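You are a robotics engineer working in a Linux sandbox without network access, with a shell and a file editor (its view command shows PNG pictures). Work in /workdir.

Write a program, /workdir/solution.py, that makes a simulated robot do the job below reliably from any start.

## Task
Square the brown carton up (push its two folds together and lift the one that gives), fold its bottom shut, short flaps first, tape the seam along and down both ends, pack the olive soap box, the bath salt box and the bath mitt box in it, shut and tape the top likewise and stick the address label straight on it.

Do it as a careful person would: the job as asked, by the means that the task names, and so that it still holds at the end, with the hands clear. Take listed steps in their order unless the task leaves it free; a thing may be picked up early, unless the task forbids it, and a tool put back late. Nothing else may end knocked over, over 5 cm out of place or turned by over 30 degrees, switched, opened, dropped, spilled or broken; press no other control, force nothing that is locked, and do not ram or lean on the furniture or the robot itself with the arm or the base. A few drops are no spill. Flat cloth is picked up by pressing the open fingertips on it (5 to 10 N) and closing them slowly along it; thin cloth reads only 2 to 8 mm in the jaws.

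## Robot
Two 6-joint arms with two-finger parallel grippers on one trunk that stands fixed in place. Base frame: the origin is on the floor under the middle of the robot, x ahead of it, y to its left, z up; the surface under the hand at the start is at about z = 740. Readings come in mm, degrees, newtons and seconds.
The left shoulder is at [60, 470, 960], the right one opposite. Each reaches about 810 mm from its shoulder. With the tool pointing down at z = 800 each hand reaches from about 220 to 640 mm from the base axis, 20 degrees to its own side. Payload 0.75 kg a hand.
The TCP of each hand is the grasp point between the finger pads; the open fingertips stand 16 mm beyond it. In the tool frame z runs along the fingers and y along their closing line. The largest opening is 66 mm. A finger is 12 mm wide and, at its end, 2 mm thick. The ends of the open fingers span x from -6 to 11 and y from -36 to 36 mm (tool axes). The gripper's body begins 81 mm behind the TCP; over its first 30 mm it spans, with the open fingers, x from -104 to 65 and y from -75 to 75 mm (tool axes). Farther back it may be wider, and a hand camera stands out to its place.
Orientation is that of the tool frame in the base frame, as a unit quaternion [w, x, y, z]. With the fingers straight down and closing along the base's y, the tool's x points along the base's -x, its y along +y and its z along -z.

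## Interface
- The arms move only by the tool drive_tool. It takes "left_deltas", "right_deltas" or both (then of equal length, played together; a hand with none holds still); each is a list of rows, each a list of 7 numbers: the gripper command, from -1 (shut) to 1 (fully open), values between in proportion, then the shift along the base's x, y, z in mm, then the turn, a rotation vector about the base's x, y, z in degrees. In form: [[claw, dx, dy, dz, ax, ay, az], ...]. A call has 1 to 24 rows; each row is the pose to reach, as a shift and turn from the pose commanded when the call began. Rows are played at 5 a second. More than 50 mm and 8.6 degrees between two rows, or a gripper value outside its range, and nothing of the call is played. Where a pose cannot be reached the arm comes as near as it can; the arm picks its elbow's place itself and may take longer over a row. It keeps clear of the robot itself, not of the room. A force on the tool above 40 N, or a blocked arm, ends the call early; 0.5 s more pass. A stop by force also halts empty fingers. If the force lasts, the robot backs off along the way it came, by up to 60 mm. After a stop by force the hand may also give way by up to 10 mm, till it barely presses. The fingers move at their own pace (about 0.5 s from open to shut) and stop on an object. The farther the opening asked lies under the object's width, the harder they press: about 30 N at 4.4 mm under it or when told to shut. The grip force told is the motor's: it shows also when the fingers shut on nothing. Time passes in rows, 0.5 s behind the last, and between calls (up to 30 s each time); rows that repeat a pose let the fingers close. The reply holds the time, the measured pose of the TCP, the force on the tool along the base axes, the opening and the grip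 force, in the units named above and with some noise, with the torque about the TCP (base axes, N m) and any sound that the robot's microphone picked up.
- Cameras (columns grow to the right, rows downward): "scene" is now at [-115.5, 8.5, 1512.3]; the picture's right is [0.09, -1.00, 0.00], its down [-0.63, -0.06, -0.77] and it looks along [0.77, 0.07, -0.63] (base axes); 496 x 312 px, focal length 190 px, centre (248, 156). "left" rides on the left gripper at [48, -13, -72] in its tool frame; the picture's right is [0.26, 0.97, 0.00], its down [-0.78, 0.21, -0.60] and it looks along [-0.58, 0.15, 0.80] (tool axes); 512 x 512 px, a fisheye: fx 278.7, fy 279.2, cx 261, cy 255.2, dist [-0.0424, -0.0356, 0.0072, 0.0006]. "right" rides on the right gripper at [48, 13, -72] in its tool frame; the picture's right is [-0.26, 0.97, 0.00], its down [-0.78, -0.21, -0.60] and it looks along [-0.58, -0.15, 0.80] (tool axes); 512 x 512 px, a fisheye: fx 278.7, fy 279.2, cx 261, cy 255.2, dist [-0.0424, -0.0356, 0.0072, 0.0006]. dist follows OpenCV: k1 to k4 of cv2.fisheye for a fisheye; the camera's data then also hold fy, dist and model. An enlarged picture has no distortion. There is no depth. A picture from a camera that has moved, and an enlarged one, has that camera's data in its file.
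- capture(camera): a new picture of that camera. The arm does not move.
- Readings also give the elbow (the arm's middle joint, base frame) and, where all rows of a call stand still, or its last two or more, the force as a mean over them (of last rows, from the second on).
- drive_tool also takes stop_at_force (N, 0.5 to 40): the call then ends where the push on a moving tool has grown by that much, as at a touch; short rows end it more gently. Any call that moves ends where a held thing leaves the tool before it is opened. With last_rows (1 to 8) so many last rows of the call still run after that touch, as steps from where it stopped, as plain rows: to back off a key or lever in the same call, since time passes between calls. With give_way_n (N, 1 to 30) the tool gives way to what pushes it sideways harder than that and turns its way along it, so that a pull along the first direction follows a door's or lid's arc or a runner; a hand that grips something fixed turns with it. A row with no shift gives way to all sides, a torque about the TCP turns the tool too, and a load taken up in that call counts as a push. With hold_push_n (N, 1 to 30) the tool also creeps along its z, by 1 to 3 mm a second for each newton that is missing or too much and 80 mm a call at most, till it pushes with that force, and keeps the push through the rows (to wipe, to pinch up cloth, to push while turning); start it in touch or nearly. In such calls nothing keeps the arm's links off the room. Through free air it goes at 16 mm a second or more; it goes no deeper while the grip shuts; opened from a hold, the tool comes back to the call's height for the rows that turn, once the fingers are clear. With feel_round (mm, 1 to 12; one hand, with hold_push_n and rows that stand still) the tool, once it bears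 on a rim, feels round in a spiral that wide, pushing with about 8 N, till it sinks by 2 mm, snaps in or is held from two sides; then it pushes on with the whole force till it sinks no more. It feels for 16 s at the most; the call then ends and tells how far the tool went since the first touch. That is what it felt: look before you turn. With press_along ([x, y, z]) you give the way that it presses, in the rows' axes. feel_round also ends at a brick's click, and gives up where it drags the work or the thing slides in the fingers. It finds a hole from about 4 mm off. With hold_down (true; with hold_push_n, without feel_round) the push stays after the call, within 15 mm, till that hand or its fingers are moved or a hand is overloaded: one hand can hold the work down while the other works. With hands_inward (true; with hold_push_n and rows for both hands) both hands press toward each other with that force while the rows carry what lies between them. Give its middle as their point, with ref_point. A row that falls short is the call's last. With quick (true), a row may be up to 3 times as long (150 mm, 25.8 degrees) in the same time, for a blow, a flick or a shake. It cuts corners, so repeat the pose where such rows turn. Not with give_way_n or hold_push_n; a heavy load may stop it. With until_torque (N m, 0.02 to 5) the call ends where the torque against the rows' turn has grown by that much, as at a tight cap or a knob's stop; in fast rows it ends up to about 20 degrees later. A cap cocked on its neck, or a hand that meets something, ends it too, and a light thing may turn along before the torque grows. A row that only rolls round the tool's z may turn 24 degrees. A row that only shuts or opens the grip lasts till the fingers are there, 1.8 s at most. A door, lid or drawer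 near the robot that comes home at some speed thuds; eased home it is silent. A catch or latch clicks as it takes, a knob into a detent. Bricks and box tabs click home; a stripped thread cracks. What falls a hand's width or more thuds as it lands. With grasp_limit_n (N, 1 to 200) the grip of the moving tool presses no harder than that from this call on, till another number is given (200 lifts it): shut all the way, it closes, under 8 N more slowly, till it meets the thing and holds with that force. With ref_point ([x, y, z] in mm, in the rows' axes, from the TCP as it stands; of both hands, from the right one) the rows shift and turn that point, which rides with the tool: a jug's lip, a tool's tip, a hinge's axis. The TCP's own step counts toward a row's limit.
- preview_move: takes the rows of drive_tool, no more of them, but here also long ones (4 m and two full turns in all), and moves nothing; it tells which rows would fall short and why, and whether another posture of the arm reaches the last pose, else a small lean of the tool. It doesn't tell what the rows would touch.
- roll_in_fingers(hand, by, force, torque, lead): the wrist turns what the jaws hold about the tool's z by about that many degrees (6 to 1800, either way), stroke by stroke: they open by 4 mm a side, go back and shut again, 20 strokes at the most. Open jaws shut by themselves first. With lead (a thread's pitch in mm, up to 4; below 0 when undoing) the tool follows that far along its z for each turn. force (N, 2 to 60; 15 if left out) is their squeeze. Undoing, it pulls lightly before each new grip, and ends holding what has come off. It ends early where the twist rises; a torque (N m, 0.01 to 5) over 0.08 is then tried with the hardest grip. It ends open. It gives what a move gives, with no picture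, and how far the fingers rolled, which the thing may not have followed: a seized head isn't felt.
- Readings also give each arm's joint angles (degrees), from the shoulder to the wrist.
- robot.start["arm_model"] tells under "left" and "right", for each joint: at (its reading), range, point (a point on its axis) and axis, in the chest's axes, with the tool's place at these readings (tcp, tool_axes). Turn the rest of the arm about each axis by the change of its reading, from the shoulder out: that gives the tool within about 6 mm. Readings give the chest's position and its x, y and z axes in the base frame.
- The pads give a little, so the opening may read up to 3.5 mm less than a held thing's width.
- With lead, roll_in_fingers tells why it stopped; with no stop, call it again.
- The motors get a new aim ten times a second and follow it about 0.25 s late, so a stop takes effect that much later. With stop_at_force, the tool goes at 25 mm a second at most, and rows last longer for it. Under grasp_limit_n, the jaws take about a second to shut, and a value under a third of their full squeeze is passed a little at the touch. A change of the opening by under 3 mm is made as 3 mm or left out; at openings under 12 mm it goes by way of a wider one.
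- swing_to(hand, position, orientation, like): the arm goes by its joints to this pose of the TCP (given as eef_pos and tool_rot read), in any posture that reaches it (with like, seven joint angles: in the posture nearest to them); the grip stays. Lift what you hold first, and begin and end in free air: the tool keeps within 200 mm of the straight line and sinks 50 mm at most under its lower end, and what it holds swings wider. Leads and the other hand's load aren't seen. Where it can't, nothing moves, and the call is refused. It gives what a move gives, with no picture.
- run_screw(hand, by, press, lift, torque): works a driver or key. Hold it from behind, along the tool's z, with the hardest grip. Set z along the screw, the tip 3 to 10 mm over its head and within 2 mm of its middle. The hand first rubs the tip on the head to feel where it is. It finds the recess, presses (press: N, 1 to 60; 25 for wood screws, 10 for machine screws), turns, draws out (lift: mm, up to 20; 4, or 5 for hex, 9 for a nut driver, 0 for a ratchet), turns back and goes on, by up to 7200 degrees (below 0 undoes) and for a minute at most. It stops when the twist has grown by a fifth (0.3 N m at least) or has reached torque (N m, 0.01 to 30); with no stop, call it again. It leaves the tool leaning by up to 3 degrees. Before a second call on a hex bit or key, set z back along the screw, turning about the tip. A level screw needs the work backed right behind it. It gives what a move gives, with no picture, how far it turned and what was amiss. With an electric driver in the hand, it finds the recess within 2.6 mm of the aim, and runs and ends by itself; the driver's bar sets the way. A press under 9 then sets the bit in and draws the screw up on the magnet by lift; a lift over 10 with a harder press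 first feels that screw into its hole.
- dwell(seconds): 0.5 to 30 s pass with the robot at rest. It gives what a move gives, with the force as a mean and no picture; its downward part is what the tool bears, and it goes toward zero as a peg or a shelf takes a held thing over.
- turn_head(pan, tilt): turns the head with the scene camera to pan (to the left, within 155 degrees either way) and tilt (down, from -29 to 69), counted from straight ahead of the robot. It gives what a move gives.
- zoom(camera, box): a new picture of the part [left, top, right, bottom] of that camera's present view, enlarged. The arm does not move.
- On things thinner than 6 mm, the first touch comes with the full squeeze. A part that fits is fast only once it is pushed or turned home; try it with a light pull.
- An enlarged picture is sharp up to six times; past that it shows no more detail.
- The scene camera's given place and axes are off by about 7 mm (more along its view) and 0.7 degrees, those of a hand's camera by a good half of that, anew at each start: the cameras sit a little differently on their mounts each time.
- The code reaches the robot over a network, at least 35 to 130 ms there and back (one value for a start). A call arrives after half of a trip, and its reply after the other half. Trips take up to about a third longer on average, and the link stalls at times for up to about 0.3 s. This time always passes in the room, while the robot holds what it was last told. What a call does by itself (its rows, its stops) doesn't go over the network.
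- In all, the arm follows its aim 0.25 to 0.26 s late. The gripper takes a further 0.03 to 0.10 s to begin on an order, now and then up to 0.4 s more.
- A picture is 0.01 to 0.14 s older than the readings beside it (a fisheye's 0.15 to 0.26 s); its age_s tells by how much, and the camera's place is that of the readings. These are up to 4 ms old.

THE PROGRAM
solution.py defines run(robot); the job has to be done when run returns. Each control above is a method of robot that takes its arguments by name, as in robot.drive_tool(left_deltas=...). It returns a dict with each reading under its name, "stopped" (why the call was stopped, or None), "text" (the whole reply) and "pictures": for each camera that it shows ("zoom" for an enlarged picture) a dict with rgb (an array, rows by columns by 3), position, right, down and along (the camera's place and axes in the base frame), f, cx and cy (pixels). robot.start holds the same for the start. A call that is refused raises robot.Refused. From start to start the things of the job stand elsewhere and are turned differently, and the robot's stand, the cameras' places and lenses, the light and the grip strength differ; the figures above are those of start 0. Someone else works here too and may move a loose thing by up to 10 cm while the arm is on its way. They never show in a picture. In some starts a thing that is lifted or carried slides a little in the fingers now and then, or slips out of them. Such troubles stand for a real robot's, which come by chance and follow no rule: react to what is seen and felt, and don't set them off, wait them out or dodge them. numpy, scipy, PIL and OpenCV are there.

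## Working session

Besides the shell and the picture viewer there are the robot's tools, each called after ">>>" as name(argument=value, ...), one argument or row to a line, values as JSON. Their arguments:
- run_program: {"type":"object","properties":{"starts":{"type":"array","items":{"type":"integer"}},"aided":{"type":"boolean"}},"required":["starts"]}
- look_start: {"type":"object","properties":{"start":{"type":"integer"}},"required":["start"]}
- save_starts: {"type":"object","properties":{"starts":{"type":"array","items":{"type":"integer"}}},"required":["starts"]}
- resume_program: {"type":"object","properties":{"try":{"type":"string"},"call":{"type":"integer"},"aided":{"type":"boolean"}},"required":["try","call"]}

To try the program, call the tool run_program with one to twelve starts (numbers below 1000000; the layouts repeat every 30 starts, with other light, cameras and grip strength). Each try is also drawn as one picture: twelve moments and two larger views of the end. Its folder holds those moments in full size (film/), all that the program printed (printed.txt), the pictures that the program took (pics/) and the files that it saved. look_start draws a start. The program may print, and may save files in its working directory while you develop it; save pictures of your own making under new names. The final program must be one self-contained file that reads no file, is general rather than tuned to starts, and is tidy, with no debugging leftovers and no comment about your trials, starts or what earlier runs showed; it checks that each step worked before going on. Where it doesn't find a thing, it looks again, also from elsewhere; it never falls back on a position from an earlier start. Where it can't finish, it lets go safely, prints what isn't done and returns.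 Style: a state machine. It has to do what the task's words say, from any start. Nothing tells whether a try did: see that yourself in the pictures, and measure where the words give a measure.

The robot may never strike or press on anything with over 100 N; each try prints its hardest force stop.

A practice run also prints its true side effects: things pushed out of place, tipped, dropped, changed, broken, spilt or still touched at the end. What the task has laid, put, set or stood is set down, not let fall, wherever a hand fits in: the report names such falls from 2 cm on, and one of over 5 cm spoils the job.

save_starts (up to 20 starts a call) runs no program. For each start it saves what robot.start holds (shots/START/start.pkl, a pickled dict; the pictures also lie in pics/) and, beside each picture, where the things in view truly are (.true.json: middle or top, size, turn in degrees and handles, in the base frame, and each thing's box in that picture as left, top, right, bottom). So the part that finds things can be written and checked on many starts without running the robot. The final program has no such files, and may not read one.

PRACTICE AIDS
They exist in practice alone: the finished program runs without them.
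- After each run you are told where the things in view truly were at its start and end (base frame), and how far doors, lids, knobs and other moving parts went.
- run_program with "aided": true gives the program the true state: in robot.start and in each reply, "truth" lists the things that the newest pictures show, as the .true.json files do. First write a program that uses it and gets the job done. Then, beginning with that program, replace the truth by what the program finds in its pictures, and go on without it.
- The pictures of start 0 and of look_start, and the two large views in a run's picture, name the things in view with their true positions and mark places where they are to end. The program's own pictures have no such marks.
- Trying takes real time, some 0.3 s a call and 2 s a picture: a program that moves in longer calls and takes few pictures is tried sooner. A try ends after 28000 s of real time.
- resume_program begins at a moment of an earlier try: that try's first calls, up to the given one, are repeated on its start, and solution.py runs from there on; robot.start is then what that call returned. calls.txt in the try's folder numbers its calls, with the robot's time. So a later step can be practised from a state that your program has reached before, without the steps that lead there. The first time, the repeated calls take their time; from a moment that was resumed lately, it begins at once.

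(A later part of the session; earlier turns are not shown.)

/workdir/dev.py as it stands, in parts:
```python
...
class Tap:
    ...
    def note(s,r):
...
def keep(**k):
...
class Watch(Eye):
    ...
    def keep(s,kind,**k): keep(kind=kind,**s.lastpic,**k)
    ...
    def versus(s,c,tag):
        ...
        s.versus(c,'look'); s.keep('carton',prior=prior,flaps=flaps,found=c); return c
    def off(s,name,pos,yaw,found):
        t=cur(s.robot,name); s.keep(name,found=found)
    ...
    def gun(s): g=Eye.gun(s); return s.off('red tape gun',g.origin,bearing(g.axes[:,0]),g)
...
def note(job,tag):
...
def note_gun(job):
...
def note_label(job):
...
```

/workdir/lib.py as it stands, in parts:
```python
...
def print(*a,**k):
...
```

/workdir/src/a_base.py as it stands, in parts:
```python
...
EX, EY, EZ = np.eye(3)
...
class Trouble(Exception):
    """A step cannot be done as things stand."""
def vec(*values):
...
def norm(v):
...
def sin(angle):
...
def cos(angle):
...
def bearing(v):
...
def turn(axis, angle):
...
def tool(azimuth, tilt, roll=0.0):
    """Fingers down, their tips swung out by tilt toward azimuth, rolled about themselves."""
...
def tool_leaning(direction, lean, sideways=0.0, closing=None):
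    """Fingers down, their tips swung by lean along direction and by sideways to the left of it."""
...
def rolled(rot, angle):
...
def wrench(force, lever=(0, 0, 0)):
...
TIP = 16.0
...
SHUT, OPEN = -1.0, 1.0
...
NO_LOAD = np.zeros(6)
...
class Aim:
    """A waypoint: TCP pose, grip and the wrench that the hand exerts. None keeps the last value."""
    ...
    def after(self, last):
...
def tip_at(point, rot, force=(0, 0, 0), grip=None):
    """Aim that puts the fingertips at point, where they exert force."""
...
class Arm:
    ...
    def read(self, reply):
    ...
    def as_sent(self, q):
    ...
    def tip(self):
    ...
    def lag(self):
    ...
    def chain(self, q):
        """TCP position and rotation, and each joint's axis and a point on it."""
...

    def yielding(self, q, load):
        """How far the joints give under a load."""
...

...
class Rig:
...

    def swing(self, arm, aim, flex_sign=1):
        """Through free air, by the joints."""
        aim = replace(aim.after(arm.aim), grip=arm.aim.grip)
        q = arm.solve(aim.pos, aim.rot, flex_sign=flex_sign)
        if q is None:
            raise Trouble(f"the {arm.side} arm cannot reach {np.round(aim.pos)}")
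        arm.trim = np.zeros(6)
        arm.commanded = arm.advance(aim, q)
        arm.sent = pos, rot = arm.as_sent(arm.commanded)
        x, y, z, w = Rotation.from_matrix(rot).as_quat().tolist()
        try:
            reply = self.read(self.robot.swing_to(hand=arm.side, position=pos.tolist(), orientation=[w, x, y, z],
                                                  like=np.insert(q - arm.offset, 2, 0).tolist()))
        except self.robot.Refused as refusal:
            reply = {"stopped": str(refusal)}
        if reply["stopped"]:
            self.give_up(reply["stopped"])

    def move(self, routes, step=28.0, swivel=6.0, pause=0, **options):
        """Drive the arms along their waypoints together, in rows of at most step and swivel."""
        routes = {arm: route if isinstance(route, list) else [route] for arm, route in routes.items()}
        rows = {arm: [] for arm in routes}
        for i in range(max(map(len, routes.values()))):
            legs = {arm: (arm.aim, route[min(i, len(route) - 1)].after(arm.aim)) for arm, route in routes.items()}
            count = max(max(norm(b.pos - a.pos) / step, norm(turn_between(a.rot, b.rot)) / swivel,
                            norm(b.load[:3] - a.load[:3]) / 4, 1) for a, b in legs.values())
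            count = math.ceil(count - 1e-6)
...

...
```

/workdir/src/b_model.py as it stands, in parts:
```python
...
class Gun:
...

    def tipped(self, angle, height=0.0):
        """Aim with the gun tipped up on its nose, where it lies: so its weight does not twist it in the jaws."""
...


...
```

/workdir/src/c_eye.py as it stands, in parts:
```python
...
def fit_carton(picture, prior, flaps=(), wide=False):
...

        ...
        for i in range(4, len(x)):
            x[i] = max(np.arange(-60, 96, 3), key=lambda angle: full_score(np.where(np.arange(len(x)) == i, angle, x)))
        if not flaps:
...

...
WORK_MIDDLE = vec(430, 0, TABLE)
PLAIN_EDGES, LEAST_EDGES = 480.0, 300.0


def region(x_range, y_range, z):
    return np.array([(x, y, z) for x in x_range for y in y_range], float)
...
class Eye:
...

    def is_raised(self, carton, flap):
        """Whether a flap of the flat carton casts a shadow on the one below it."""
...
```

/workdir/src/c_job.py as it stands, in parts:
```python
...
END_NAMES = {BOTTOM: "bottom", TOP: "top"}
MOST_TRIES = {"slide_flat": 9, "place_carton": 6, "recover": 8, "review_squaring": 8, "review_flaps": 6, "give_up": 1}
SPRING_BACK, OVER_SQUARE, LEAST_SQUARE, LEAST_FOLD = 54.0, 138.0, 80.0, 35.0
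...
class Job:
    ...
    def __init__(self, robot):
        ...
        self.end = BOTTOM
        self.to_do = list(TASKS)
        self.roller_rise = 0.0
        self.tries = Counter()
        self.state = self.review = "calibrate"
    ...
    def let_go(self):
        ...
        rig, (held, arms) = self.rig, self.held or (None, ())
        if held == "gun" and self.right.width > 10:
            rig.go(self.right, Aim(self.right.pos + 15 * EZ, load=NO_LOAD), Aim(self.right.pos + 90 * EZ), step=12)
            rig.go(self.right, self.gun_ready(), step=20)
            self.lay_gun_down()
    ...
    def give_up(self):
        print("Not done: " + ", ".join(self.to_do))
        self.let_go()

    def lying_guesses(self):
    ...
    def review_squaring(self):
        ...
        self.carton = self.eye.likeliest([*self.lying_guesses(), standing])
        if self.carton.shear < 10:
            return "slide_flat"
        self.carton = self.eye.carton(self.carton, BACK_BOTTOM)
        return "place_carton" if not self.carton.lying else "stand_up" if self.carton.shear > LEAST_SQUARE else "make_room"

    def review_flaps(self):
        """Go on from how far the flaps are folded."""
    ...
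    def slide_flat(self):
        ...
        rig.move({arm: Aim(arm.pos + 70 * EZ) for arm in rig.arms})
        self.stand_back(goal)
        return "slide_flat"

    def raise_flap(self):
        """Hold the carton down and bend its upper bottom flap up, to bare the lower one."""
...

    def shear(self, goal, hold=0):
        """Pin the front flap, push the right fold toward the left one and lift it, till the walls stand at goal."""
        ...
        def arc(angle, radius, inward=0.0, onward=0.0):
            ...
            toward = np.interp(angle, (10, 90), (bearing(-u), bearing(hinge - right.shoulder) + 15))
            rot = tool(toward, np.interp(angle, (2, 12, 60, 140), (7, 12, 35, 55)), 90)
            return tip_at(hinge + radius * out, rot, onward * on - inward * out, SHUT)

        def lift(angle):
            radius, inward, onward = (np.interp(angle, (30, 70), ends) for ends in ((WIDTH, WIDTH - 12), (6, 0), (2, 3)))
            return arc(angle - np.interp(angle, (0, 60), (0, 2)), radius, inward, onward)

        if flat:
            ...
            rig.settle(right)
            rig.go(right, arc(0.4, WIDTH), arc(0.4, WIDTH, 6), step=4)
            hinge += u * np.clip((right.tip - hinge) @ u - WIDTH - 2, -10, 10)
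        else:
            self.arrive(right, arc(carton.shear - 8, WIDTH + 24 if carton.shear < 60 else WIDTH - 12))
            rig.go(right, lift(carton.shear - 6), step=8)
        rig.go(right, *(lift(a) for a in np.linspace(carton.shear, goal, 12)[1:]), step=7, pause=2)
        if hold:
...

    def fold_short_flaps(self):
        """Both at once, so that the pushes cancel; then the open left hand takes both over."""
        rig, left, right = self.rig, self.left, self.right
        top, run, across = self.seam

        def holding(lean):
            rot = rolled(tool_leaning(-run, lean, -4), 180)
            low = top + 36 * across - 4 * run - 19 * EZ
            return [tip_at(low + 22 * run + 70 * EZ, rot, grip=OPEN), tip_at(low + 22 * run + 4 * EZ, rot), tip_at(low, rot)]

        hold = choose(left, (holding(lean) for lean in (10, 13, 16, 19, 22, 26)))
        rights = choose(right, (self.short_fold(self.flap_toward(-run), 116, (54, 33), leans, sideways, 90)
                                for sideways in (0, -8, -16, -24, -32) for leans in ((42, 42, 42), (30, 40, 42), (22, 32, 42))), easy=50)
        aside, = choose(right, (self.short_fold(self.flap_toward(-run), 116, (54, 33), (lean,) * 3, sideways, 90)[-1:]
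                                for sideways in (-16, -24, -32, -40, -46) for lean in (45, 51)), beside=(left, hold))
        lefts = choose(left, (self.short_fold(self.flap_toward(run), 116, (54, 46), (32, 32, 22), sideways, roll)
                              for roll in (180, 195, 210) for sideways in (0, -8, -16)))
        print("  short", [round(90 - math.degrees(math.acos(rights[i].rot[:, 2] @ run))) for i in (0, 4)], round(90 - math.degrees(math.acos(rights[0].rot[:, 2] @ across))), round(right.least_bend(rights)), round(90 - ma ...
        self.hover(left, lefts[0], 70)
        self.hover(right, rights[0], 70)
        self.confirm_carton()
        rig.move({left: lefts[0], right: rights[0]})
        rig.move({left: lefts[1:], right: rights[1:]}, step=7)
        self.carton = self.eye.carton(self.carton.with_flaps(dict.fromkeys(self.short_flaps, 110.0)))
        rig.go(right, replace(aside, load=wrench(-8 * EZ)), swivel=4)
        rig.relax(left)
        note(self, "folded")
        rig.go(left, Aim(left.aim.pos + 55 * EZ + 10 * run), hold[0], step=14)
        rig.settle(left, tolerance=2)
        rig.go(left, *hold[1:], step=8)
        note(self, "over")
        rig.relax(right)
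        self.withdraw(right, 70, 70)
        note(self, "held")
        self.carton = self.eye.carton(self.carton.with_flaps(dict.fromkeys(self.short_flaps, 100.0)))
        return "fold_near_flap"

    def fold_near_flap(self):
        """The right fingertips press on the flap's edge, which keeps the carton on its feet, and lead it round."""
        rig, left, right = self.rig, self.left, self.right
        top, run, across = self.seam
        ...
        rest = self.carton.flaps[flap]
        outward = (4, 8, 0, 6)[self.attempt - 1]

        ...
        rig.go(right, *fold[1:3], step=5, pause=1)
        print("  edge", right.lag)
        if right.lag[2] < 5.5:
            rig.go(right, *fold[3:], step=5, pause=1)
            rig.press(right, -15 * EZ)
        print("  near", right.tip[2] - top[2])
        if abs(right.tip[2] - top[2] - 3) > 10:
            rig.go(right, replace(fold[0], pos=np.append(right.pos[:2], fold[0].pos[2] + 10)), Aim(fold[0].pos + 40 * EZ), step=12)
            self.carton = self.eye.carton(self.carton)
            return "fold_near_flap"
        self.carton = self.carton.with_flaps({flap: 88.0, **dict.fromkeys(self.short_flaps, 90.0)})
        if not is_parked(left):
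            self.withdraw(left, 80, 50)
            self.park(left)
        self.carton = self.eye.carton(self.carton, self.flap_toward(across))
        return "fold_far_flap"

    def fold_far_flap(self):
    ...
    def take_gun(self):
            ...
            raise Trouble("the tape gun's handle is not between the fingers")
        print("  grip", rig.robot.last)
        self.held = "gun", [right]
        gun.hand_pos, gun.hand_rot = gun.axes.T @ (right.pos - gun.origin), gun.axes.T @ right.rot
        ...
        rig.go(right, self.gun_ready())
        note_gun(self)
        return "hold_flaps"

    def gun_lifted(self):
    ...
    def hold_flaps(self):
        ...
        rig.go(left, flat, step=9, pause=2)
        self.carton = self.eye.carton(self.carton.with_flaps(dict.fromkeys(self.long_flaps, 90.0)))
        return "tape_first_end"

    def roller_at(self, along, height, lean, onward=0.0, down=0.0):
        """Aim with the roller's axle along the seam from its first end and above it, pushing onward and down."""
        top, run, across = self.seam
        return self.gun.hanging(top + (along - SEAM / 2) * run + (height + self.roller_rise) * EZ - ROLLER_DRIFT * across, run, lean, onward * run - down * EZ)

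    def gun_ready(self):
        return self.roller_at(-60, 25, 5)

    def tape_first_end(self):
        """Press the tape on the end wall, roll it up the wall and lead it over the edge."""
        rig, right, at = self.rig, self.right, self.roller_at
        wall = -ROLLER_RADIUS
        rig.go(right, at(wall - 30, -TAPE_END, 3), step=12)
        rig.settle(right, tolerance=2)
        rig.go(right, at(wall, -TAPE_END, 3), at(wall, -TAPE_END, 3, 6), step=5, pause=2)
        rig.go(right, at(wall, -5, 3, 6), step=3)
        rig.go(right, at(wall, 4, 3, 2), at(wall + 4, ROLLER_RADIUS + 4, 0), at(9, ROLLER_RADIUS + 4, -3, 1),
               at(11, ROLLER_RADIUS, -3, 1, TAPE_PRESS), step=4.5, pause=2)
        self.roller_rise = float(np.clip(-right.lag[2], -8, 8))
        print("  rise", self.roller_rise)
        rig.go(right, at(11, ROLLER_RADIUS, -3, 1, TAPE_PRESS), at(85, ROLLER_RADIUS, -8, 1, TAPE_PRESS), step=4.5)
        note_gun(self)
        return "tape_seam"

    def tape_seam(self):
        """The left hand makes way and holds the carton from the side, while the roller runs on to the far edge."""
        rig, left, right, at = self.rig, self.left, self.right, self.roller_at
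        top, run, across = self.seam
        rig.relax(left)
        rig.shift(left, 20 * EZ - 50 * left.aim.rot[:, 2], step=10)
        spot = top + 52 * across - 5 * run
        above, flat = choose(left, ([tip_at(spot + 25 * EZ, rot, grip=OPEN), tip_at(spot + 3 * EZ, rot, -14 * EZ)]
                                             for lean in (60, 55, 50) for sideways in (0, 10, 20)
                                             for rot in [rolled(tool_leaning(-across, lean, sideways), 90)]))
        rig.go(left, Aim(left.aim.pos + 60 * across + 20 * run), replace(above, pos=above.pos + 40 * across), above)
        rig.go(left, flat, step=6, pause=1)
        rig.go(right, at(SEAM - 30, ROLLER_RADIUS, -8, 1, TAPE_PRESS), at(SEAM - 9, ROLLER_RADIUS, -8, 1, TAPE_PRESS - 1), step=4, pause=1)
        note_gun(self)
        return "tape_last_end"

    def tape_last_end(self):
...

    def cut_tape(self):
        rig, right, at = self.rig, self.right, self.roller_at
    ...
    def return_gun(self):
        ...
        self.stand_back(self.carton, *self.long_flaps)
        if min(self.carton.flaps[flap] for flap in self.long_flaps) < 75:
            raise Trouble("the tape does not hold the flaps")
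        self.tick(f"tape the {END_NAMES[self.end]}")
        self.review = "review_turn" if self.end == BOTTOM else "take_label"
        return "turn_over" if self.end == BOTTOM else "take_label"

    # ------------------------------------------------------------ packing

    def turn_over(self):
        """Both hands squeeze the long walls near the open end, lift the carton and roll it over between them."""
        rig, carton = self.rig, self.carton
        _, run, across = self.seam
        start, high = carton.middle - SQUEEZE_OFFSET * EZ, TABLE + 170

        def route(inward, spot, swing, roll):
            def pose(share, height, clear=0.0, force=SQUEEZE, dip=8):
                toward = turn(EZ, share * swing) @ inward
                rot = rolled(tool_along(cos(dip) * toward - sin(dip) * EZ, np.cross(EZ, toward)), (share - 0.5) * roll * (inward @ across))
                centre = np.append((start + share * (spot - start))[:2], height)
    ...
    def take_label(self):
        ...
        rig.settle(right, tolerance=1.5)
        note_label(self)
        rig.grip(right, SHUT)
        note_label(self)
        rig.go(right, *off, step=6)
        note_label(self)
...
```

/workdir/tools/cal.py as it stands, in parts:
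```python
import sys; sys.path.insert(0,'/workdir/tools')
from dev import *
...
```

View /workdir/v/a.png

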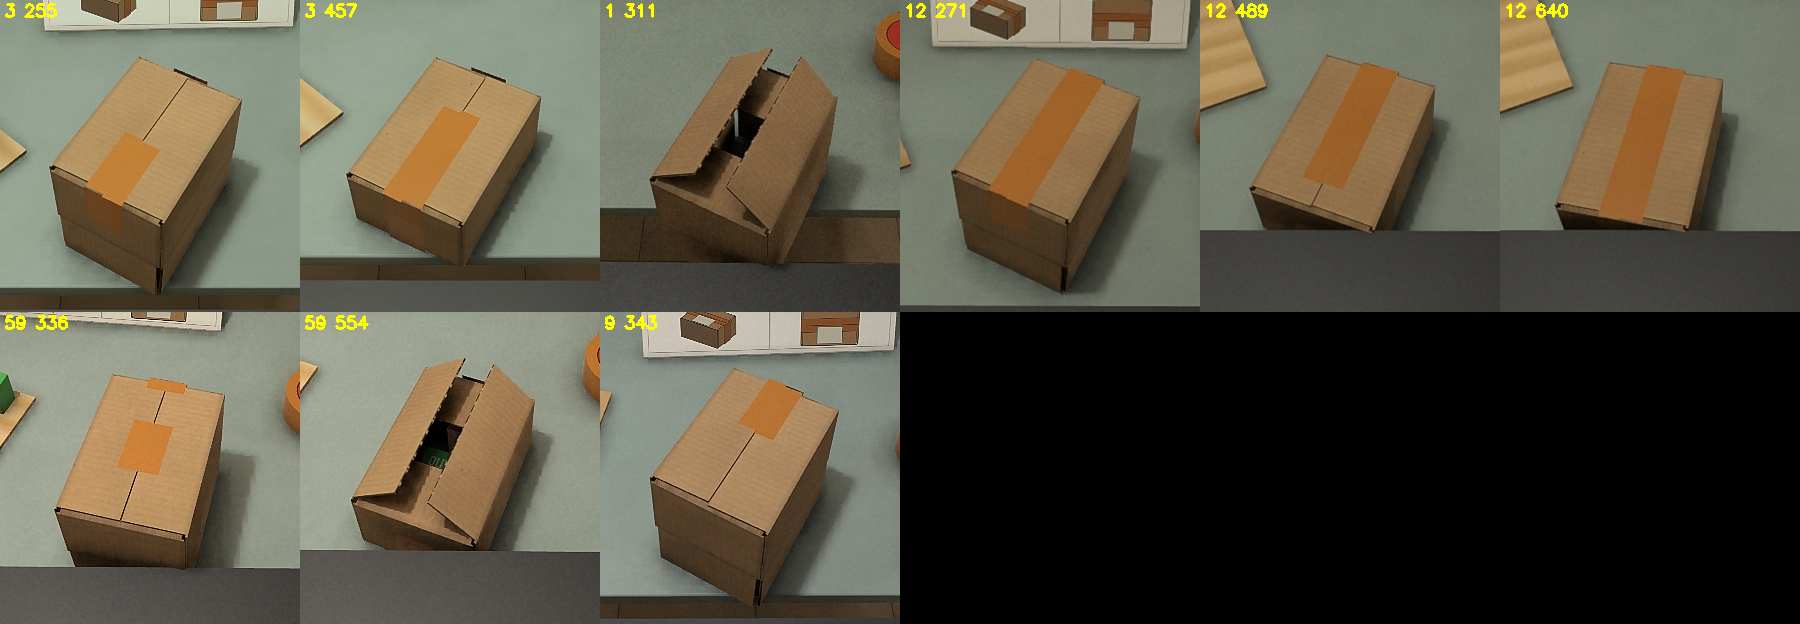

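```bash
cd /workdir; cp -r src /tmp/src_077; cat tools/ed.py; cat > /tmp/e.py <<'E'
import sys; sys.path.insert(0,'/workdir/tools')
from ed import sub
sub('src/a_base.py',
(('    def swing(self, arm, aim, flex_sign=1):','    def move(self, routes'),'''    def swing(self, arm, aim, flex_sign=1):
        """Through free air, by the joints."""
        aim = replace(aim.after(arm.aim), grip=arm.aim.grip)
        q = arm.solve(aim.pos, aim.rot, flex_sign=flex_sign)
        if q is None:
            raise Trouble(f"the {arm.side} arm cannot reach {np.round(aim.pos)}")
        self.swing_joints(arm, aim, q)

    def swing_joints(self, arm, aim, q, splits=2):
        """A swing for which the robot finds no way is made in two halves."""
        arm.trim = np.zeros(6)
        arm.commanded = arm.advance(aim, q)
        arm.sent = pos, rot = arm.as_sent(arm.commanded)
        x, y, z, w = Rotation.from_matrix(rot).as_quat().tolist()
        try:
            stopped = self.read(self.robot.swing_to(hand=arm.side, position=pos.tolist(), orientation=[w, x, y, z],
                                                    like=np.insert(q - arm.offset, 2, 0).tolist()))["stopped"]
        except self.robot.Refused as refusal:
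            stopped, halfway = str(refusal), arm.halfway(aim, q)
            if splits and halfway:
                self.swing_joints(arm, *halfway, splits - 1)
                return self.swing_joints(arm, aim, q, splits - 1)
        if stopped:
            self.give_up(stopped)

'''),
('''    def yielding(self, q, load):''','''    def halfway(self, aim, q):
        """A high pose on the way to aim, with the wrist turned half the way to q, and its joint angles; or None."""
        middle = (self.joints + q) / 2
        pos, rot = self.chain(middle)[:2]
        height = max(self.pos[2], aim.pos[2], pos[2]) + 30
        for spot in ((self.pos + aim.pos) / 2 + 30 * EX, pos):
            via = replace(aim, pos=np.append(spot[:2], height), rot=rot)
            if (joints := self.solve(via.pos, rot, middle)) is not None:
                return via, joints

    def yielding(self, q, load):'''))
sub('src/b_model.py',
('''    def tipped(self, angle, height=0.0):''','''    def pose(self, pos, rot):
        """Origin and axes of the gun that a hand in this pose holds."""
        axes = rot @ self.hand_rot.T
        return pos - axes @ self.hand_pos, axes

    def pivoted(self, angle):
        """The same gun, turned in the jaws about their closing line."""
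        back = turn(EY, -angle)
        return replace(self, hand_rot=back @ self.hand_rot)

    def tipped(self, angle, height=0.0):'''))
sub('src/c_eye.py',
('''            x[i] = max(np.arange(-60, 96, 3), key=lambda angle''','''            angles = np.arange(51, 121, 3) if flaps[i - 4][0] in (LEFT_WALL, RIGHT_WALL) else np.arange(-60, 96, 3)
            x[i] = max(angles, key=lambda angle'''),
('''    def is_raised(self, carton, flap):''','''    def glimpse(self, prior, *flaps):
        """The carton while the hands hide much of it; prior, if too little of it shows."""
        self.face(0)
        carton, edges = fit_carton(self.look(prior.middle, 300), prior, flaps)
        print("  glimpse", round(edges))
        return carton if edges > LEAST_EDGES and carton.is_near(prior, 35, 14) else prior

    def is_taped(self, middle, path, across):
        """Whether a band along the path is warmer in colour than the card on either side of it."""
        picture = self.look(middle, 260)
        warmth = picture.values(cv2.GaussianBlur(picture.warmth, (0, 0), 1), path[:, None] + vec(-12, 12, -48, -40, 40, 48)[:, None] * across)
        contrast = warmth[:, :2].min(axis=1) - np.median(warmth[:, 2:], axis=1)
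        print("  tape", np.round(100 * contrast).astype(int).tolist())
        return contrast.min() > 0.12

    def gun_pivot(self, gun, arm):
        """By how much the gun has turned in the jaws since it was taken."""
        origin, axes = gun.pose(arm.pos, arm.rot)
        score = gun_score(self.look(origin + axes @ ROLL, 250))
        return max(range(-30, 41), key=lambda angle: score(*gun.pivoted(angle).pose(arm.pos, arm.rot))) - PLATE_BIAS

    def is_raised(self, carton, flap):'''),
('PLAIN_EDGES, LEAST_EDGES = 480.0, 300.0\n','PLAIN_EDGES, LEAST_EDGES = 480.0, 300.0\n# The brown side plate of the tape gun passes for tape, and makes the gun seem turned toward it.\nPLATE_BIAS = 5\n'))

sub('src/c_job.py',
('MOST_TRIES = {"slide_flat": 9,','MOST_TRIES = {"slide_flat": 9, "raise_flap": 8, "fold_short_flaps": 6, "take_gun": 7,'),
('''        self.to_do = list(TASKS)
        self.roller_rise = 0.0
''','''        self.to_do, self.doubtful = list(TASKS), []
        self.roller_trim = np.zeros(3)
'''),
('''        print("Not done: " + ", ".join(self.to_do))
        self.let_go()
''','''        print("Not done: " + ", ".join(self.doubtful + self.to_do))
        self.let_go()

    def finish(self):
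        return "give_up" if self.doubtful else None
'''),
(('    def raise_flap(self):','    def shear(self, goal'),'''    def bend_flap(self, goal, push, ajar):
        """Hold the flat carton down and bend its upper bottom flap up: by its edge, or from below if it is ajar."""
        rig, left, right, carton = self.rig, self.left, self.right, self.carton
        _, v, _ = carton.axes.T
        hold, = choose(right, ([tip_at(spot, tool(bearing(spot - right.shoulder) + 25, tilt), grip=SHUT)]
                               for spot in (carton.point(along, 5, 20) for along in (80, 110, 140))
                               for tilt in (35, 42, 48, 54)))
        self.arrive(right, hold)
        self.confirm_carton()
        self.touch_down(right, hold.pos + TIP * hold.rot[:, 2] - 11.5 * EZ, hold.rot)
        rig.press(right, -23 * EZ)

        hinge = carton.point(60, -HEIGHT / 2, 0)
        beside = hinge - (FLAP + 14) * v - CARD * EZ
        rot = choose(left, ([tip_at(point, tool(bearing(v) + aside, tilt, roll)) for point in (beside, beside + 90 * EZ, hinge + FLAP * EZ)]
                            for roll in (90, -90) for aside in (0, -15, -30, -42, -54) for tilt in (44, 38, 32)))[0].rot

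        def arc(angle, radius, inward=0.0, onward=0.0):
            out, on = sin(angle) * EZ - cos(angle) * v, sin(angle) * v + cos(angle) * EZ
            return tip_at(hinge + 5.6 * EZ + radius * out, rot, onward * on - inward * out)

        self.arrive(left, tip_at(beside + 18 * EZ, rot, grip=SHUT))
        if ajar:
            rig.go(left, arc(8, FLAP + 12), arc(12, FLAP - 8), step=5)
        else:
            hinge[2] = self.touch_down(left, beside + 1.4 * EZ, rot, table=True) - 1.4
            rig.go(left, tip_at(hinge - (FLAP + 12) * v + 8 * EZ, rot), step=4)
            rig.settle(left, tolerance=1.5)
            rig.go(left, tip_at(hinge - (FLAP - 6) * v + 8 * EZ, rot), tip_at(hinge - (FLAP - 6) * v + 8 * EZ, rot, 3 * v),
                   tip_at(hinge - (FLAP - 6) * v + 3.6 * EZ, rot, 3 * v), step=3)
            hinge += v * ((left.tip - hinge) @ v + FLAP - 1)
        rig.go(left, *(arc(a, FLAP - 5, 4, min(push, a / 4)) for a in (6, 15, 25, 35, 45, 60, 75, goal)[2 * ajar:]), step=4)
        rig.go(left, *(arc(a, FLAP - 9) for a in (75, 60, 45, 30)), step=7)
        rig.go(left, arc(25, FLAP + 16))
        rig.relax(right)
        rig.move({right: Aim(right.aim.pos + 90 * EZ), left: Aim(left.aim.pos + 60 * EZ)})
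        self.stand_back(carton.with_flaps({BACK_BOTTOM: -41.0}), BACK_BOTTOM)

    def raise_flap(self):
        """Bare the lower bottom flap, by which the carton can then be pinned."""
        if self.eye.is_raised(self.carton, BACK_BOTTOM):
            return "open_carton" if self.carton.flaps[BACK_BOTTOM] < -LEAST_FOLD else "raise_flap_further"
        self.bend_flap(90, 4, ajar=False)
        return "raise_flap"

    def raise_flap_further(self):
        self.bend_flap(102, 7, ajar=True)
        return "open_carton"

'''),
('''        if self.carton.shear < 10:
            return "slide_flat"
        self.carton = self.eye.carton(self.carton, BACK_BOTTOM)
''','''        self.carton = self.eye.carton(self.carton, BACK_BOTTOM)
        if self.carton.shear < 10:
            return "slide_flat"
'''),
('''        self.stand_back(goal)
        return "slide_flat"''','''        self.stand_back(replace(goal, flaps=carton.flaps))
        return "slide_flat"'''),
('''            rot = tool(toward, np.interp(angle, (2, 12, 60, 140), (7, 12, 35, 55)), 90)''','''            rot = tool(toward, np.interp(angle, (2, 12, 60, 140), (7, 18, 35, 55)), 90)'''),
('''        def lift(angle):
            radius, inward, onward = (np.interp(angle, (30, 70), ends) for ends in ((WIDTH, WIDTH - 12), (6, 0), (2, 3)))
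            return arc(angle - np.interp(angle, (0, 60), (0, 2)), radius, inward, onward)
''','''        push = 7 + 2 * self.attempt if flat else 6

        def lift(angle):
            radius, inward, onward = (np.interp(angle, (25, 70), ends) for ends in ((WIDTH, WIDTH - 12), (push, 0), (2, 3)))
            return arc(angle - np.interp(angle, (0, 60), (0, 2)), radius, inward, onward)

        def braced(route, pin=left.aim.load):
            return {right: route, left: [Aim(load=pin + wrench(0.4 * flat * max(-aim.load[:3] @ u - 3, 0) * u)) for aim in route]}
'''),
('''            rig.go(right, arc(0.4, WIDTH), arc(0.4, WIDTH, 6), step=4)
            hinge += u * np.clip((right.tip - hinge) @ u - WIDTH - 2, -10, 10)''','''            rig.go(right, arc(0.4, WIDTH), arc(0.4, WIDTH, 6), step=4)
            hinge += u * np.clip((right.tip - hinge) @ u - WIDTH - 2, -10, 10)
            rig.move(braced([arc(0.4, WIDTH, push), lift(5), lift(10)]), step=4)'''),
('''        rig.go(right, *(lift(a) for a in np.linspace(carton.shear, goal, 12)[1:]), step=7, pause=2)''','''        rig.move(braced([lift(a) for a in np.linspace(max(carton.shear, 10), goal, 12)[1:]]), step=7, pause=2)'''),
(('    def fold_short_flaps(self):','    def fold_near_flap(self):'),'''    def fold_short_flaps(self):
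        """Both at once, so that the pushes cancel."""
        rig, left, right = self.rig, self.left, self.right
        _, run, _ = self.seam
        routes = {left: choose(left, (self.short_fold(self.flap_toward(run), 116, (54, 46), (32, 32, 22), sideways, roll)
                                      for roll in (180, 195, 210) for sideways in (0, -8, -16))),
                  right: choose(right, (self.short_fold(self.flap_toward(-run), 116, (54, 33), leans, sideways, 90)
                                        for sideways in (0, -8, -16, -24, -32) for leans in ((42, 42, 42), (30, 40, 42), (22, 32, 42))), easy=50)}
        for arm, route in routes.items():
            self.hover(arm, route[0], 70)
        self.confirm_carton()
        rig.move({arm: route[0] for arm, route in routes.items()})
        rig.move({arm: route[1:6] for arm, route in routes.items()}, step=7)
        print("  short", right.lag @ run, -left.lag @ run)
        if (right.lag - left.lag) @ run > 35:
            rig.move({arm: [route[0], Aim(route[0].pos + 50 * EZ)] for arm, route in routes.items()}, step=12)
            self.stand_back(self.carton)
            return "spread_long_flaps"
        rig.move({arm: route[6:] for arm, route in routes.items()}, step=7)
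        self.carton = self.eye.glimpse(self.carton.with_flaps(dict.fromkeys(self.short_flaps, 110.0)))
        return "hand_over"

    def spread_long_flaps(self):
        """A long flap that leans inward bars the short ones: bend both outward."""
        rig, (_, _, across) = self.rig, self.seam
        flaps = {self.left: self.flap_toward(across), self.right: self.flap_toward(-across)}

        def route(flap, lean, sideways):
            rest, inward = min(self.carton.flaps[flap], 0), -self.carton.wall_frame(flap[0])[2]
            rot = rolled(tool_leaning(inward, lean, sideways), -90)

            def beside(angle, push, height):
                hinge, _, out, _ = self.carton.with_flaps({flap: angle}).flap_frame(flap)
                return tip_at(hinge + FLAP * out + (9 + lean / 3) * inward + height * EZ, rot, -push * inward, SHUT)

            return [beside(rest + 14, 0, 25), beside(rest + 14, 0, -14), beside(rest, 0, -14), beside(rest - 17, 3, -14),
                    beside(rest + 6, 0, -14), beside(rest + 6, 0, 45)]

        routes = {arm: choose(arm, (route(flap, lean, sideways) for lean in (15, 22, 29) for sideways in (0, 10, 20, -10))) for arm, flap in flaps.items()}
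        for arm, aims in routes.items():
            self.arrive(arm, aims[0], 50)
        rig.settle(*rig.arms, tolerance=2)
        rig.move({arm: aims[1:4] for arm, aims in routes.items()}, step=5, pause=2)
        note(self, "spread")
        rig.move({arm: aims[4:] for arm, aims in routes.items()}, step=12)
        self.stand_back(self.carton.with_flaps({flap: min(self.carton.flaps[flap], -3.0) for flap in self.long_flaps}))
        return "place_carton"

    def hand_over(self):
        """The open left hand takes both short flaps over, with a finger on each."""
        rig, left, right = self.rig, self.left, self.right
        _, run, _ = self.seam
        near, far = self.flap_toward(run), self.flap_toward(-run)

        def holding(lean):
            top, run, across = self.seam
            rot = rolled(tool_leaning(-run, lean, -4), 180)
            low = top + 36 * across - 5 * run - 19 * EZ
            return [tip_at(low + 23 * run + 70 * EZ, rot, grip=OPEN), tip_at(low + 23 * run + 4 * EZ, rot), tip_at(low, rot)]

        hold = choose(left, (holding(lean) for lean in (10, 13, 16, 19, 22, 26)))
        aside, = choose(right, (self.short_fold(far, 116, (54, 33), (lean,) * 3, sideways, 90)[-1:]
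                                for sideways in (-16, -24, -32, -40, -46) for lean in (45, 51)), beside=(left, hold))
        rig.go(right, replace(aside, load=wrench(-8 * EZ)), swivel=4)
        rig.relax(left)
        note(self, "folded")
        rig.go(left, Aim(left.aim.pos + 55 * EZ + 10 * run), hold[0], step=14)
        before, self.carton = self.carton, self.eye.glimpse(self.carton.with_flaps({near: 68.0}))
        hold = [replace(aim, pos=aim.pos + self.carton.middle - before.middle) for aim in hold]
        rig.go(left, hold[0])
        rig.settle(left, tolerance=2)
        rig.go(left, *hold[1:], step=8)
        note(self, "over")
        rig.relax(right)
        self.withdraw(right, 70, 70)
        note(self, "held")
        self.carton = self.eye.glimpse(self.carton.with_flaps({near: 104.0, far: 96.0}), far)
        if self.carton.flaps[far] < 80:
            raise Trouble("a short flap has sprung back")
        return "fold_near_flap"

'''),
('outward = (4, 8, 0, 6)[self.attempt - 1]','outward = (4, 8, 0, 6)[(self.attempt - 1) % 4]'),
(('''        print("  edge", right.lag)''','''        self.carton = self.carton.with_flaps({flap: 88.0'''),'''        print("  edge", right.lag)
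        if right.lag[2] > 5.5:
            rig.go(right, replace(fold[0], pos=np.append(right.pos[:2], fold[0].pos[2] + 10)), Aim(fold[0].pos + 40 * EZ), step=12)
            self.carton = self.eye.glimpse(self.carton)
            return "fold_near_flap"
        rig.go(right, *fold[3:7], step=5)
        print("  half", right.lag)
        if right.lag[2] < -10:
            rig.go(right, *fold[5:1:-1], fold[0], step=8)
            raise Trouble("the long flap is caught on a short one")
        rig.go(right, *fold[7:], step=5, pause=1)
        rig.press(right, -15 * EZ)
        print("  near", right.tip[2] - top[2])
        if abs(right.tip[2] - top[2] - 3) > 10:
            raise Trouble("the long flap has not come down")
'''),
('''        self.carton = self.eye.carton(self.carton, self.flap_toward(across))
        return "fold_far_flap"''','''        self.carton = self.eye.glimpse(self.carton, self.flap_toward(across))
        return "fold_far_flap"'''),
('        self.roller_rise = 0.0\n        grasp','        self.roller_trim = np.zeros(3)\n        grasp'),
('''        print("  grip", rig.robot.last)
''',''),
('''        note_gun(self)
        return "hold_flaps"
''','''        self.check_gun()
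        return "hold_flaps"

    def check_gun(self):
        note_gun(self)
        pivot = self.eye.gun_pivot(self.gun, self.right)
        print("  pivot", pivot)
        if abs(pivot) > 5:
            self.gun = self.gun.pivoted(pivot)
            raise Trouble("the tape gun has turned in the jaws")
'''),
('''        self.carton = self.eye.carton(self.carton.with_flaps(dict.fromkeys(self.long_flaps, 90.0)))
        return "tape_first_end"''','''        self.carton = self.eye.glimpse(self.carton.with_flaps(dict.fromkeys(self.long_flaps, 90.0)))
        return "tape_first_end"'''),
(('    def roller_at(self, along','    def cut_tape(self):'),'''    def roller_at(self, along, height, lean, onward=0.0, down=0.0):
        """Aim with the roller's axle along the seam from its first end and above it, pushing onward and down."""
        top, run, across = self.seam
        point = top + (along - SEAM / 2) * run + height * EZ - ROLLER_DRIFT * across
        return self.gun.hanging(point + self.roller_trim, run, lean, onward * run - down * EZ)

    @property
    def roller_lag(self):
        (aimed, aimed_axes), (origin, axes) = (self.gun.pose(hand.pos, hand.rot) for hand in (self.right.aim, self.right))
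        return aimed - origin + (aimed_axes - axes) @ ROLLER

    def gun_ready(self):
        return self.roller_at(-60, 25, 5)

    def stick_on_wall(self, along, heights, lean, push):
        """Roll a short way on an end wall, harder each time, till tape is heard to come off; returns that push."""
        rig, right, at = self.rig, self.right, self.roller_at
        for harder in np.sign(push) * vec(0, 2, 4):
            rips = rig.rips
            rig.go(right, at(along, heights[0], lean), at(along, heights[0], lean, push + harder), step=5, pause=2)
            rig.go(right, at(along, heights[1], lean, push + harder), step=3)
            if rig.rips > rips:
                return push + harder
            rig.go(right, *(at(along - 18 * np.sign(push), height, lean) for height in heights[::-1]), step=10)
        raise Trouble("the tape does not stick")

    def tape_first_end(self):
        """Press the tape on the end wall, roll it up the wall and lead it over the edge."""
        rig, right, at = self.rig, self.right, self.roller_at
        wall, above = -ROLLER_RADIUS, ROLLER_RADIUS + 13
        rig.go(right, at(wall - 30, -TAPE_END, 3), step=12)
        rig.settle(right, tolerance=2)
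        push = self.stick_on_wall(wall, (-TAPE_END, -24), 3, 6)
        rig.go(right, at(wall, -3, 3, push), step=3)
        rig.go(right, at(wall, 7, 3, 2), at(wall + 2, above, 0), at(13, above, -3), step=5, pause=1)
        for _ in range(2):
            miss = self.roller_lag - self.roller_trim
            print("  miss", miss)
            if norm(miss) < 4:
                break
            self.roller_trim = np.clip(self.roller_trim + miss, -15, 15)
            rig.go(right, at(13, above, -3), pause=1)
        rig.go(right, at(13, ROLLER_RADIUS, -3), at(13, ROLLER_RADIUS, -3, 0, TAPE_PRESS), step=4.5, pause=2)
        sunk = self.roller_lag[2] - self.roller_trim[2]
        print("  sunk", sunk)
        if sunk > 12:
            rig.go(right, at(wall - 30, 0, 0), step=10)
            raise Trouble("the roller has not come onto the flaps")
        self.roller_trim[2] = np.clip(-sunk, -8, 8)
        rig.go(right, at(85, ROLLER_RADIUS, -8, 1, TAPE_PRESS), step=4.5)
        note_gun(self)
        return "tape_seam"

    def tape_seam(self):
        """The left hand makes way and the roller runs on. Under both loads the upturned carton would sway on its flaps."""
        rig, left, right, at = self.rig, self.left, self.right, self.roller_at
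        top, run, across = self.seam
        rig.relax(left)
        rig.shift(left, 20 * EZ - 50 * left.aim.rot[:, 2], step=10)
        spot = top + 48 * across - 5 * run
        above, flat = choose(left, ([tip_at(spot + 25 * EZ, rot, grip=OPEN), tip_at(spot + 3 * EZ, rot, -12 * EZ)]
                                    for lean in (60, 55, 50) for sideways in (0, 10, 20)
                                    for rot in [rolled(tool_leaning(-across, lean, sideways), 90)]))
        rig.go(left, Aim(left.aim.pos + 60 * across + 20 * run), replace(above, pos=above.pos + 40 * across), above)
        rig.settle(left, tolerance=2)
        rig.go(right, at(SEAM - 40, ROLLER_RADIUS, -8, 1, TAPE_PRESS), step=4, pause=1)
        self.roller_trim += run * np.clip((self.roller_lag - self.roller_trim) @ run, -12, 12)
        rig.go(right, at(SEAM - 10, ROLLER_RADIUS, -8, 1, TAPE_PRESS), step=4, pause=1)
        note_gun(self)
        rig.go(left, replace(flat, load=NO_LOAD), step=6)
        rig.move({left: flat, right: at(SEAM - 10, ROLLER_RADIUS + 2, -8)}, pause=2)
        self.roller_trim = np.zeros(3)
        self.carton = self.eye.glimpse(self.carton)
        return "tape_last_end"

    def tape_last_end(self):
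        """Lead the tape over the edge and roll it down the end wall."""
        rig, right, at = self.rig, self.right, self.roller_at
        wall = SEAM + ROLLER_RADIUS + 6
        lean = max((67, 64, 61, 58), key=lambda lean: min(right.least_bend([at(wall + 18, -5, lean), at(wall + 18, -24, lean), at(wall, -52, lean, -7)]), 58))
        rig.go(right, at(wall, ROLLER_RADIUS + 2, -5), at(wall + 14, 8, 30), at(wall + 18, -5, lean), step=10, swivel=4)
        rig.go(right, at(wall + 18, -22, lean), step=4)
        push = self.stick_on_wall(wall, (-22, -40), lean, -7)
        rig.go(right, at(wall, -54, lean, push), step=2.5, pause=1)
        note_gun(self)
        return "cut_tape"

'''),
(('''        if min(self.carton.flaps[flap] for flap in self.long_flaps) < 75:''','''    # ------------------------------------------------------------ packing'''),'''        if min(self.carton.flaps[flap] for flap in self.long_flaps) < 75:
            raise Trouble("the tape does not hold the flaps")
        return "check_tape"

    def check_tape(self):
        """The seam and the near end are judged by sight; the far end, which is hidden, was judged by ear."""
        top, run, across = self.seam
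        task = f"tape the {END_NAMES[self.end]}"
        path = [top + along * run for along in range(-90, 91, 15)] + [top + SEAM / 2 * run - down * EZ for down in (12, 22, 32)]
        if not self.eye.is_taped(top, np.array(path), across):
            if self.attempt < 3:
                return "take_gun"
            self.doubtful.append(task)
        self.tick(task)
        self.review = "review_turn" if self.end == BOTTOM else "take_label"
        return "turn_over" if self.end == BOTTOM else "take_label"

'''),
('''        note_label(self)
        self.tick("stick the label on")
''','''        note_label(self)
        self.tick("stick the label on")
        return "finish"
'''),
('''        if held == "gun" and self.right.width > 10:
''','''        if held == "gun" and self.right.width > 10:
            self.roller_trim = np.zeros(3)
'''))
E
python /tmp/e.py; python - <<'E'
import sys; sys.path.insert(0,'/workdir/tools')
from ed import sub
sub('/workdir/dev.py',('''    def off(s,name''','''    def glimpse(s,prior,*flaps):
        c=Eye.glimpse(s,prior,*flaps); s.versus(c,'glim' if c is not prior else 'BLIND'); s.keep('glimpse',prior=prior,flaps=flaps,found=c); return c
    def off(s,name'''))
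E
cat tools/dry2.py; cat tools/dryall.sh
```

```text
def sub(f,*pairs):
    f='/workdir/'+f; s=open(f).read()
    for a,b in pairs:
        if isinstance(a,tuple): i=s.index(a[0]); s=s[:i]+b+s[s.index(a[1],i):]; continue
        assert s.count(a)==1,(s.count(a),a)
        s=s.replace(a,b)
    open(f,'w').write(s)
"""kinematic dry run of the src/ program over starts: dry2.py start.. (U=state to stop at, V=1 to print the log)"""
import sys,os,pickle,glob,json; sys.path.insert(0,'/workdir')
import tempfile; os.chdir(tempfile.mkdtemp())
from dev import *
import dev
class Fake:
    class Refused(Exception): pass
    def __init__(s,st): s.start=st; s.rig=None
    def __getattr__(s,n):
        def f(**k):
            for key in ('left_deltas','right_deltas'):
                p=np.zeros(7)
                for r in k.get(key,[]):
                    if norm(np.array(r[1:4])-p[1:4])>50 or norm(turn_between(turn_by(p[4:]),turn_by(r[4:])))>8.6: log('!! ROW TOO LONG',key,np.round(np.array(r)-p,1))
                    p=np.array(r)
            r=dict(s.start,text='',stopped=None,truth=[]); r['pictures']=dict(s.start['pictures'],zoom=s.start['pictures']['scene']); return r
        return f
orig=Arm.read; cur=[]
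def read(a,reply):
    if a.aim is None: return orig(a,reply)
    a.pos,a.rot,a.joints=a.aim.pos,a.aim.rot,a.planned; a.width=(a.aim.grip+1)*33 if a.aim.grip>-1 else (20 if a.side=='right' and a.pos[1]<-150 and a.pos[2]<800 else 3.0)
    if cur and cur[0].state=='pack' and a.aim.grip==-1: a.width=(cur[0].boxes_left or BOXES)[0].size[1]-1
    a.reading=(*a.as_sent(a.planned),a.planned-a.offset)
    a.worst=min(getattr(a,'worst',99),np.minimum(a.planned-JOINT_LOW,JOINT_HIGH-a.planned).min())
Arm.read=read
def td(j,arm,point,rot,table=0): j.rig.go(arm,tip_at(point,rot)); return point[2]
Job.touch_down=td
class DryEye(Eye):
    def carton(s,prior,*f): return replace(prior,shear=90) if prior.shear>80 else prior
    def face(s,p): pass
    def is_raised(s,c,f): return c.flaps[f]<-20
    def sight_hand(s,a): pass
    def calibrate(s):
        if not s.error.any():
            s.error+=1; r=np.random.default_rng(st_no+1000*int(os.environ.get('SEED',0)))
            for a in s.rig.arms: a.offset=r.normal(size=6)*OFFSET_SPREAD*float(os.environ.get('OFF',0))
        return [20,20]
    def flat_carton(s):
        T=s.robot.truth; yaw=T['brown carton inside']['yaw']; c=vec(*T['brown carton back wall']['centre'])-140*heading(yaw); return Carton(vec(*c[:2],TABLE+CARD),turn(EZ,yaw))
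    def gun(s): t=s.robot.truth['red tape gun']; return Gun(vec(*t['centre']),turn(EZ,t['yaw']))
    def box(s,kind): t=s.robot.truth[kind.name]; return Box(kind,vec(*t['centre'][:2],t['foot_top_z'][1]),t['yaw'])
    def label(s): t=s.robot.truth['address label']; return Label(vec(*t['centre']),heading(t['yaw']+90))
    def lane(s): return Lane(EDGE[st_no],{5:545,11:595}.get(st_no,EDGE[st_no]+425),s.rig.left.read_short(WORK_MIDDLE),s.gun(),[s.box(k) for k in BOXES])
Tap.last=None
M.note=M.note_box=M.note_label=M.note_gun=lambda *a:None
def grid(x,y,z): return np.array([(a,b,c) for a in x for b in y for c in z],float)
L=np.linspace
def hand_points(arm,aim):
    h=(aim.grip+1)*16.5 if aim.grip>-1 else 0; sg=arm.sign
    P=[grid((-6-t*20,6+t*24),(-h-2-t*32,-h,h,h+2+t*32),(-97*t,)) for t in L(0,1,7)]
    P+=[grid(L(-28,28,3),L(-66,66,7),(-97,-135)),grid(L(-104,-55,3),(-22,0,22),(-97,-145)),grid((38,65),(0,26*sg),(-80,-105)),grid((-35,0,35),(-35,0,35),(-160,-190,-216))]
    return aim.pos+(np.vstack(P)+(0,0,TIP))@aim.rot.T
GUNP=np.vstack([[ROLL+52.5*heading(a)+z*EZ for a in range(0,360,20) for z in(-26,26)],grid(L(-153,-35,5),(-29,-7),(-15,15)),grid((125,150),(-63,-25),(-29,26))])
def boxdist(P,c,size,yaw):
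    q=np.abs((P-c)@turn(EZ,yaw))-np.asarray(size)/2; return np.min(np.linalg.norm(np.maximum(q,0),axis=1)+np.minimum(q.max(1),0))
def obstacles(j):
    T=j.rig.robot.truth; o={}
    for k in BOXES:
        if k in j.boxes_left: t=T[k.name]; o[k.name[-8:-4]]=lambda P,t=t:boxdist(P,vec(*t['centre']),t['size'],t['yaw'])
    g=T['red tape gun']; G=turn(EZ,g['yaw']); gc=vec(*g['centre'])
    def gun(P):
        Q=(P-gc)@G; r=np.maximum(np.hypot(*(Q-ROLL)[:,:2].T)-52.5,np.abs(Q[:,2])-29).min()
        return min(r,boxdist(Q,vec(-94,-18,0),(118,22,30),0),boxdist(Q,vec(120,-35,0),(60,56,58),0))
    o['gun']=gun; l=T['address label']; o['feed']=lambda P:boxdist(P,vec(*l['centre'][:2],777)+38*heading(l['yaw']+90),(120,118,75),l['yaw'])
    f=[t for k,t in T.items() if t.get('size',[0])[0]==420]; f=f[0] if f else dict(centre=(j.lane.back+96 if j.lane else 800,0,0),yaw=-90,size=(900,))
    def leaf(P):
        Q=(P-vec(*f['centre'][:2],740))@turn(EZ,f['yaw']+90); return np.maximum.reduce([(-96+Q[:,2]*0.364-Q[:,0])*0.94,np.abs(Q[:,1])-f['size'][0]/2,Q[:,2]-265]).min()
    o['leaf']=leaf; return o
def check(tag,P,skip=()):
    for k,f in obstacles(cur[0]).items():
        if k not in skip:
            key=tag+'>'+k; d=f(P); low[key]=min(low.get(key,999),d)
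            if d<6 and os.environ.get('V'): log('   near',key,round(d),'tip',ii(P[:4].mean(0)),'pt',ii(min(P,key=lambda p:f(p[None]))))
def carton_points(c):
    P=[]
    for w in range(4):
        m,a,n=c.wall_frame(w); P+=[m+a*i+c.axes[:,1]*k+n*CARD for i in L(-.5,.5,9) for k in L(-48,48,4)]
        for e in (BOTTOM,TOP):
            h,a,o,n=c.flap_frame((w,e)); P+=[h+a*i+o*k+n*CARD for i in L(-.5,.5,9) for k in (35,70)]
    return np.array(P)
adv=Arm.advance; low={}
def advance(a,aim,q=None):
    r=adv(a,aim,q); k=a.side[0]; low[k]=min(low.get(k,999),a.planned[2]); low['gap']=min(low.get('gap',999),trunk_gap(aim))
    if cur:
        j=cur[0]; held=k=='r' and j.gun is not None and ('tape' in j.state or 'gun' in j.state)
        P=hand_points(a,aim); check(k,P,['gun']*held+['feed']*(j.state=='take_label')+([(j.boxes_left or BOXES)[0].name[-8:-4]] if j.state=='pack' else []))
        low[k+'>table']=min(low.get(k+'>table',999),P[28+28:,2].min()-740)
        o=j.left if k=='r' else j.right; low['hands']=min(low.get('hands',999),np.linalg.norm(P[:,None]-hand_points(o,o.aim),axis=2).min())
        if held and j.gun.hand_pos is not None and aim.grip==-1:
            G=aim.rot@j.gun.hand_rot.T; Q=aim.pos+(GUNP-j.gun.hand_pos)@G.T; check('G',Q,['gun'])
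            if 'gun' in j.state: low['G>carton']=min(low.get('G>carton',999),np.linalg.norm(Q[:,None]-j.cp,axis=2).min())
        if 'gun' in j.state and k=='r': low['r>carton']=min(low.get('r>carton',999),np.linalg.norm(P[:,None]-j.cp,axis=2).min())
    return r
Arm.advance=advance
swg=Rig.swing
def swing(rig,arm,aim,flex_sign=1):
    q0=arm.planned; swg(rig,arm,aim,flex_sign); q1=arm.planned; j=cur[0]
    if j.carton is None: return
    C=carton_points(j.carton); ds=[]
    for t in L(0,1,25):
        p,r,ax,pts=arm.chain(q0+t*(q1-q0)); P=hand_points(arm,Aim(p,r,arm.aim.grip))
        F=np.array([pts[2]+k*(pts[3]-pts[2]) for k in L(0,1,10)])
        ds.append(min(np.linalg.norm(P[:,None]-C,axis=2).min(),np.linalg.norm(F[:,None]-C,axis=2).min()-40))
        if 0<t<1: check('S'+arm.side[0],P)
    k='S'+arm.side[0]+('p' if norm(arm.aim.pos-PARKED[arm.side])<30 else 'h')+'>C'
    if min(ds)<min(30,ds[0]-2,ds[-1]-2): low[k+f'({min(ds):.0f}@{np.argmin(ds)})']=0
Rig.swing=swing
stp=Job.step
def step(j):
    cur[:]=[j]; low.clear(); name=j.state; j.cp=carton_points(j.carton) if j.carton else None; stp(j)
    if name not in('survey','calibrate'): check('C',carton_points(j.carton))
    if name=='square': check('C',carton_points(replace(j.carton,shear=135)))
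    bad=[f'{k}{v:.0f}' for k,v in low.items() if v<(3 if k=='gap' else 7 if len(k)>1 else 55 if k=='r' and ('gun' in name or 'tape' in name) else 48)]
    if bad: log('!!',name,*bad)
Job.step=step
ch=M.choose
def choose(arm,routes,**k):
    routes=list(routes)
    try: return ch(arm,routes,**k)
    except Trouble:
        log('offset',arm.offset)
        for r in routes[:int(os.environ.get('NR',8))]:
            why(arm,r[:1]+r[1:][-int(os.environ.get("NL",2)):],beside=k.get('beside'))
        raise
M.choose=choose
for st_no in map(int,sys.argv[1:]):
    open('log.txt','w').close()
    st=pickle.load(open(f'/workdir/shots/{st_no}/start.pkl','rb')); st['truth']=json.load(open(f'/workdir/shots/{st_no}/all.json'))
    job=go(Fake(st),eye=DryEye,until=os.environ.get('U'),most=0)
    Z=open('log.txt').read().strip().split('\n')
    if os.environ.get('V'): print('\n'.join(Z))
    else: print(st_no,[l for l in Z if l.startswith('==')][-1],*[l[2:200]+';' for l in Z if l.startswith(('!!',os.environ.get('P','!!')))][:12])
#!/bin/bash
cd /workdir; OMP_NUM_THREADS=1 python3 tools/dry2.py $(seq 0 14) > /tmp/d1 & OMP_NUM_THREADS=1 python3 tools/dry2.py $(seq 15 29) > /tmp/d2; wait; cat /tmp/d1 /tmp/d2 | sed 's/== None @[0-9]*//' | cut -c1-400Traceback (most recent call last):
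  File "<stdin>", line 3, in <module>
  File "/workdir/tools/ed.py", line 2, in sub
    f='/workdir/'+f; s=open(f).read()
                       ~~~~^^^
FileNotFoundError: [Errno 2] No such file or directory: '/workdir//workdir/dev.py'
```

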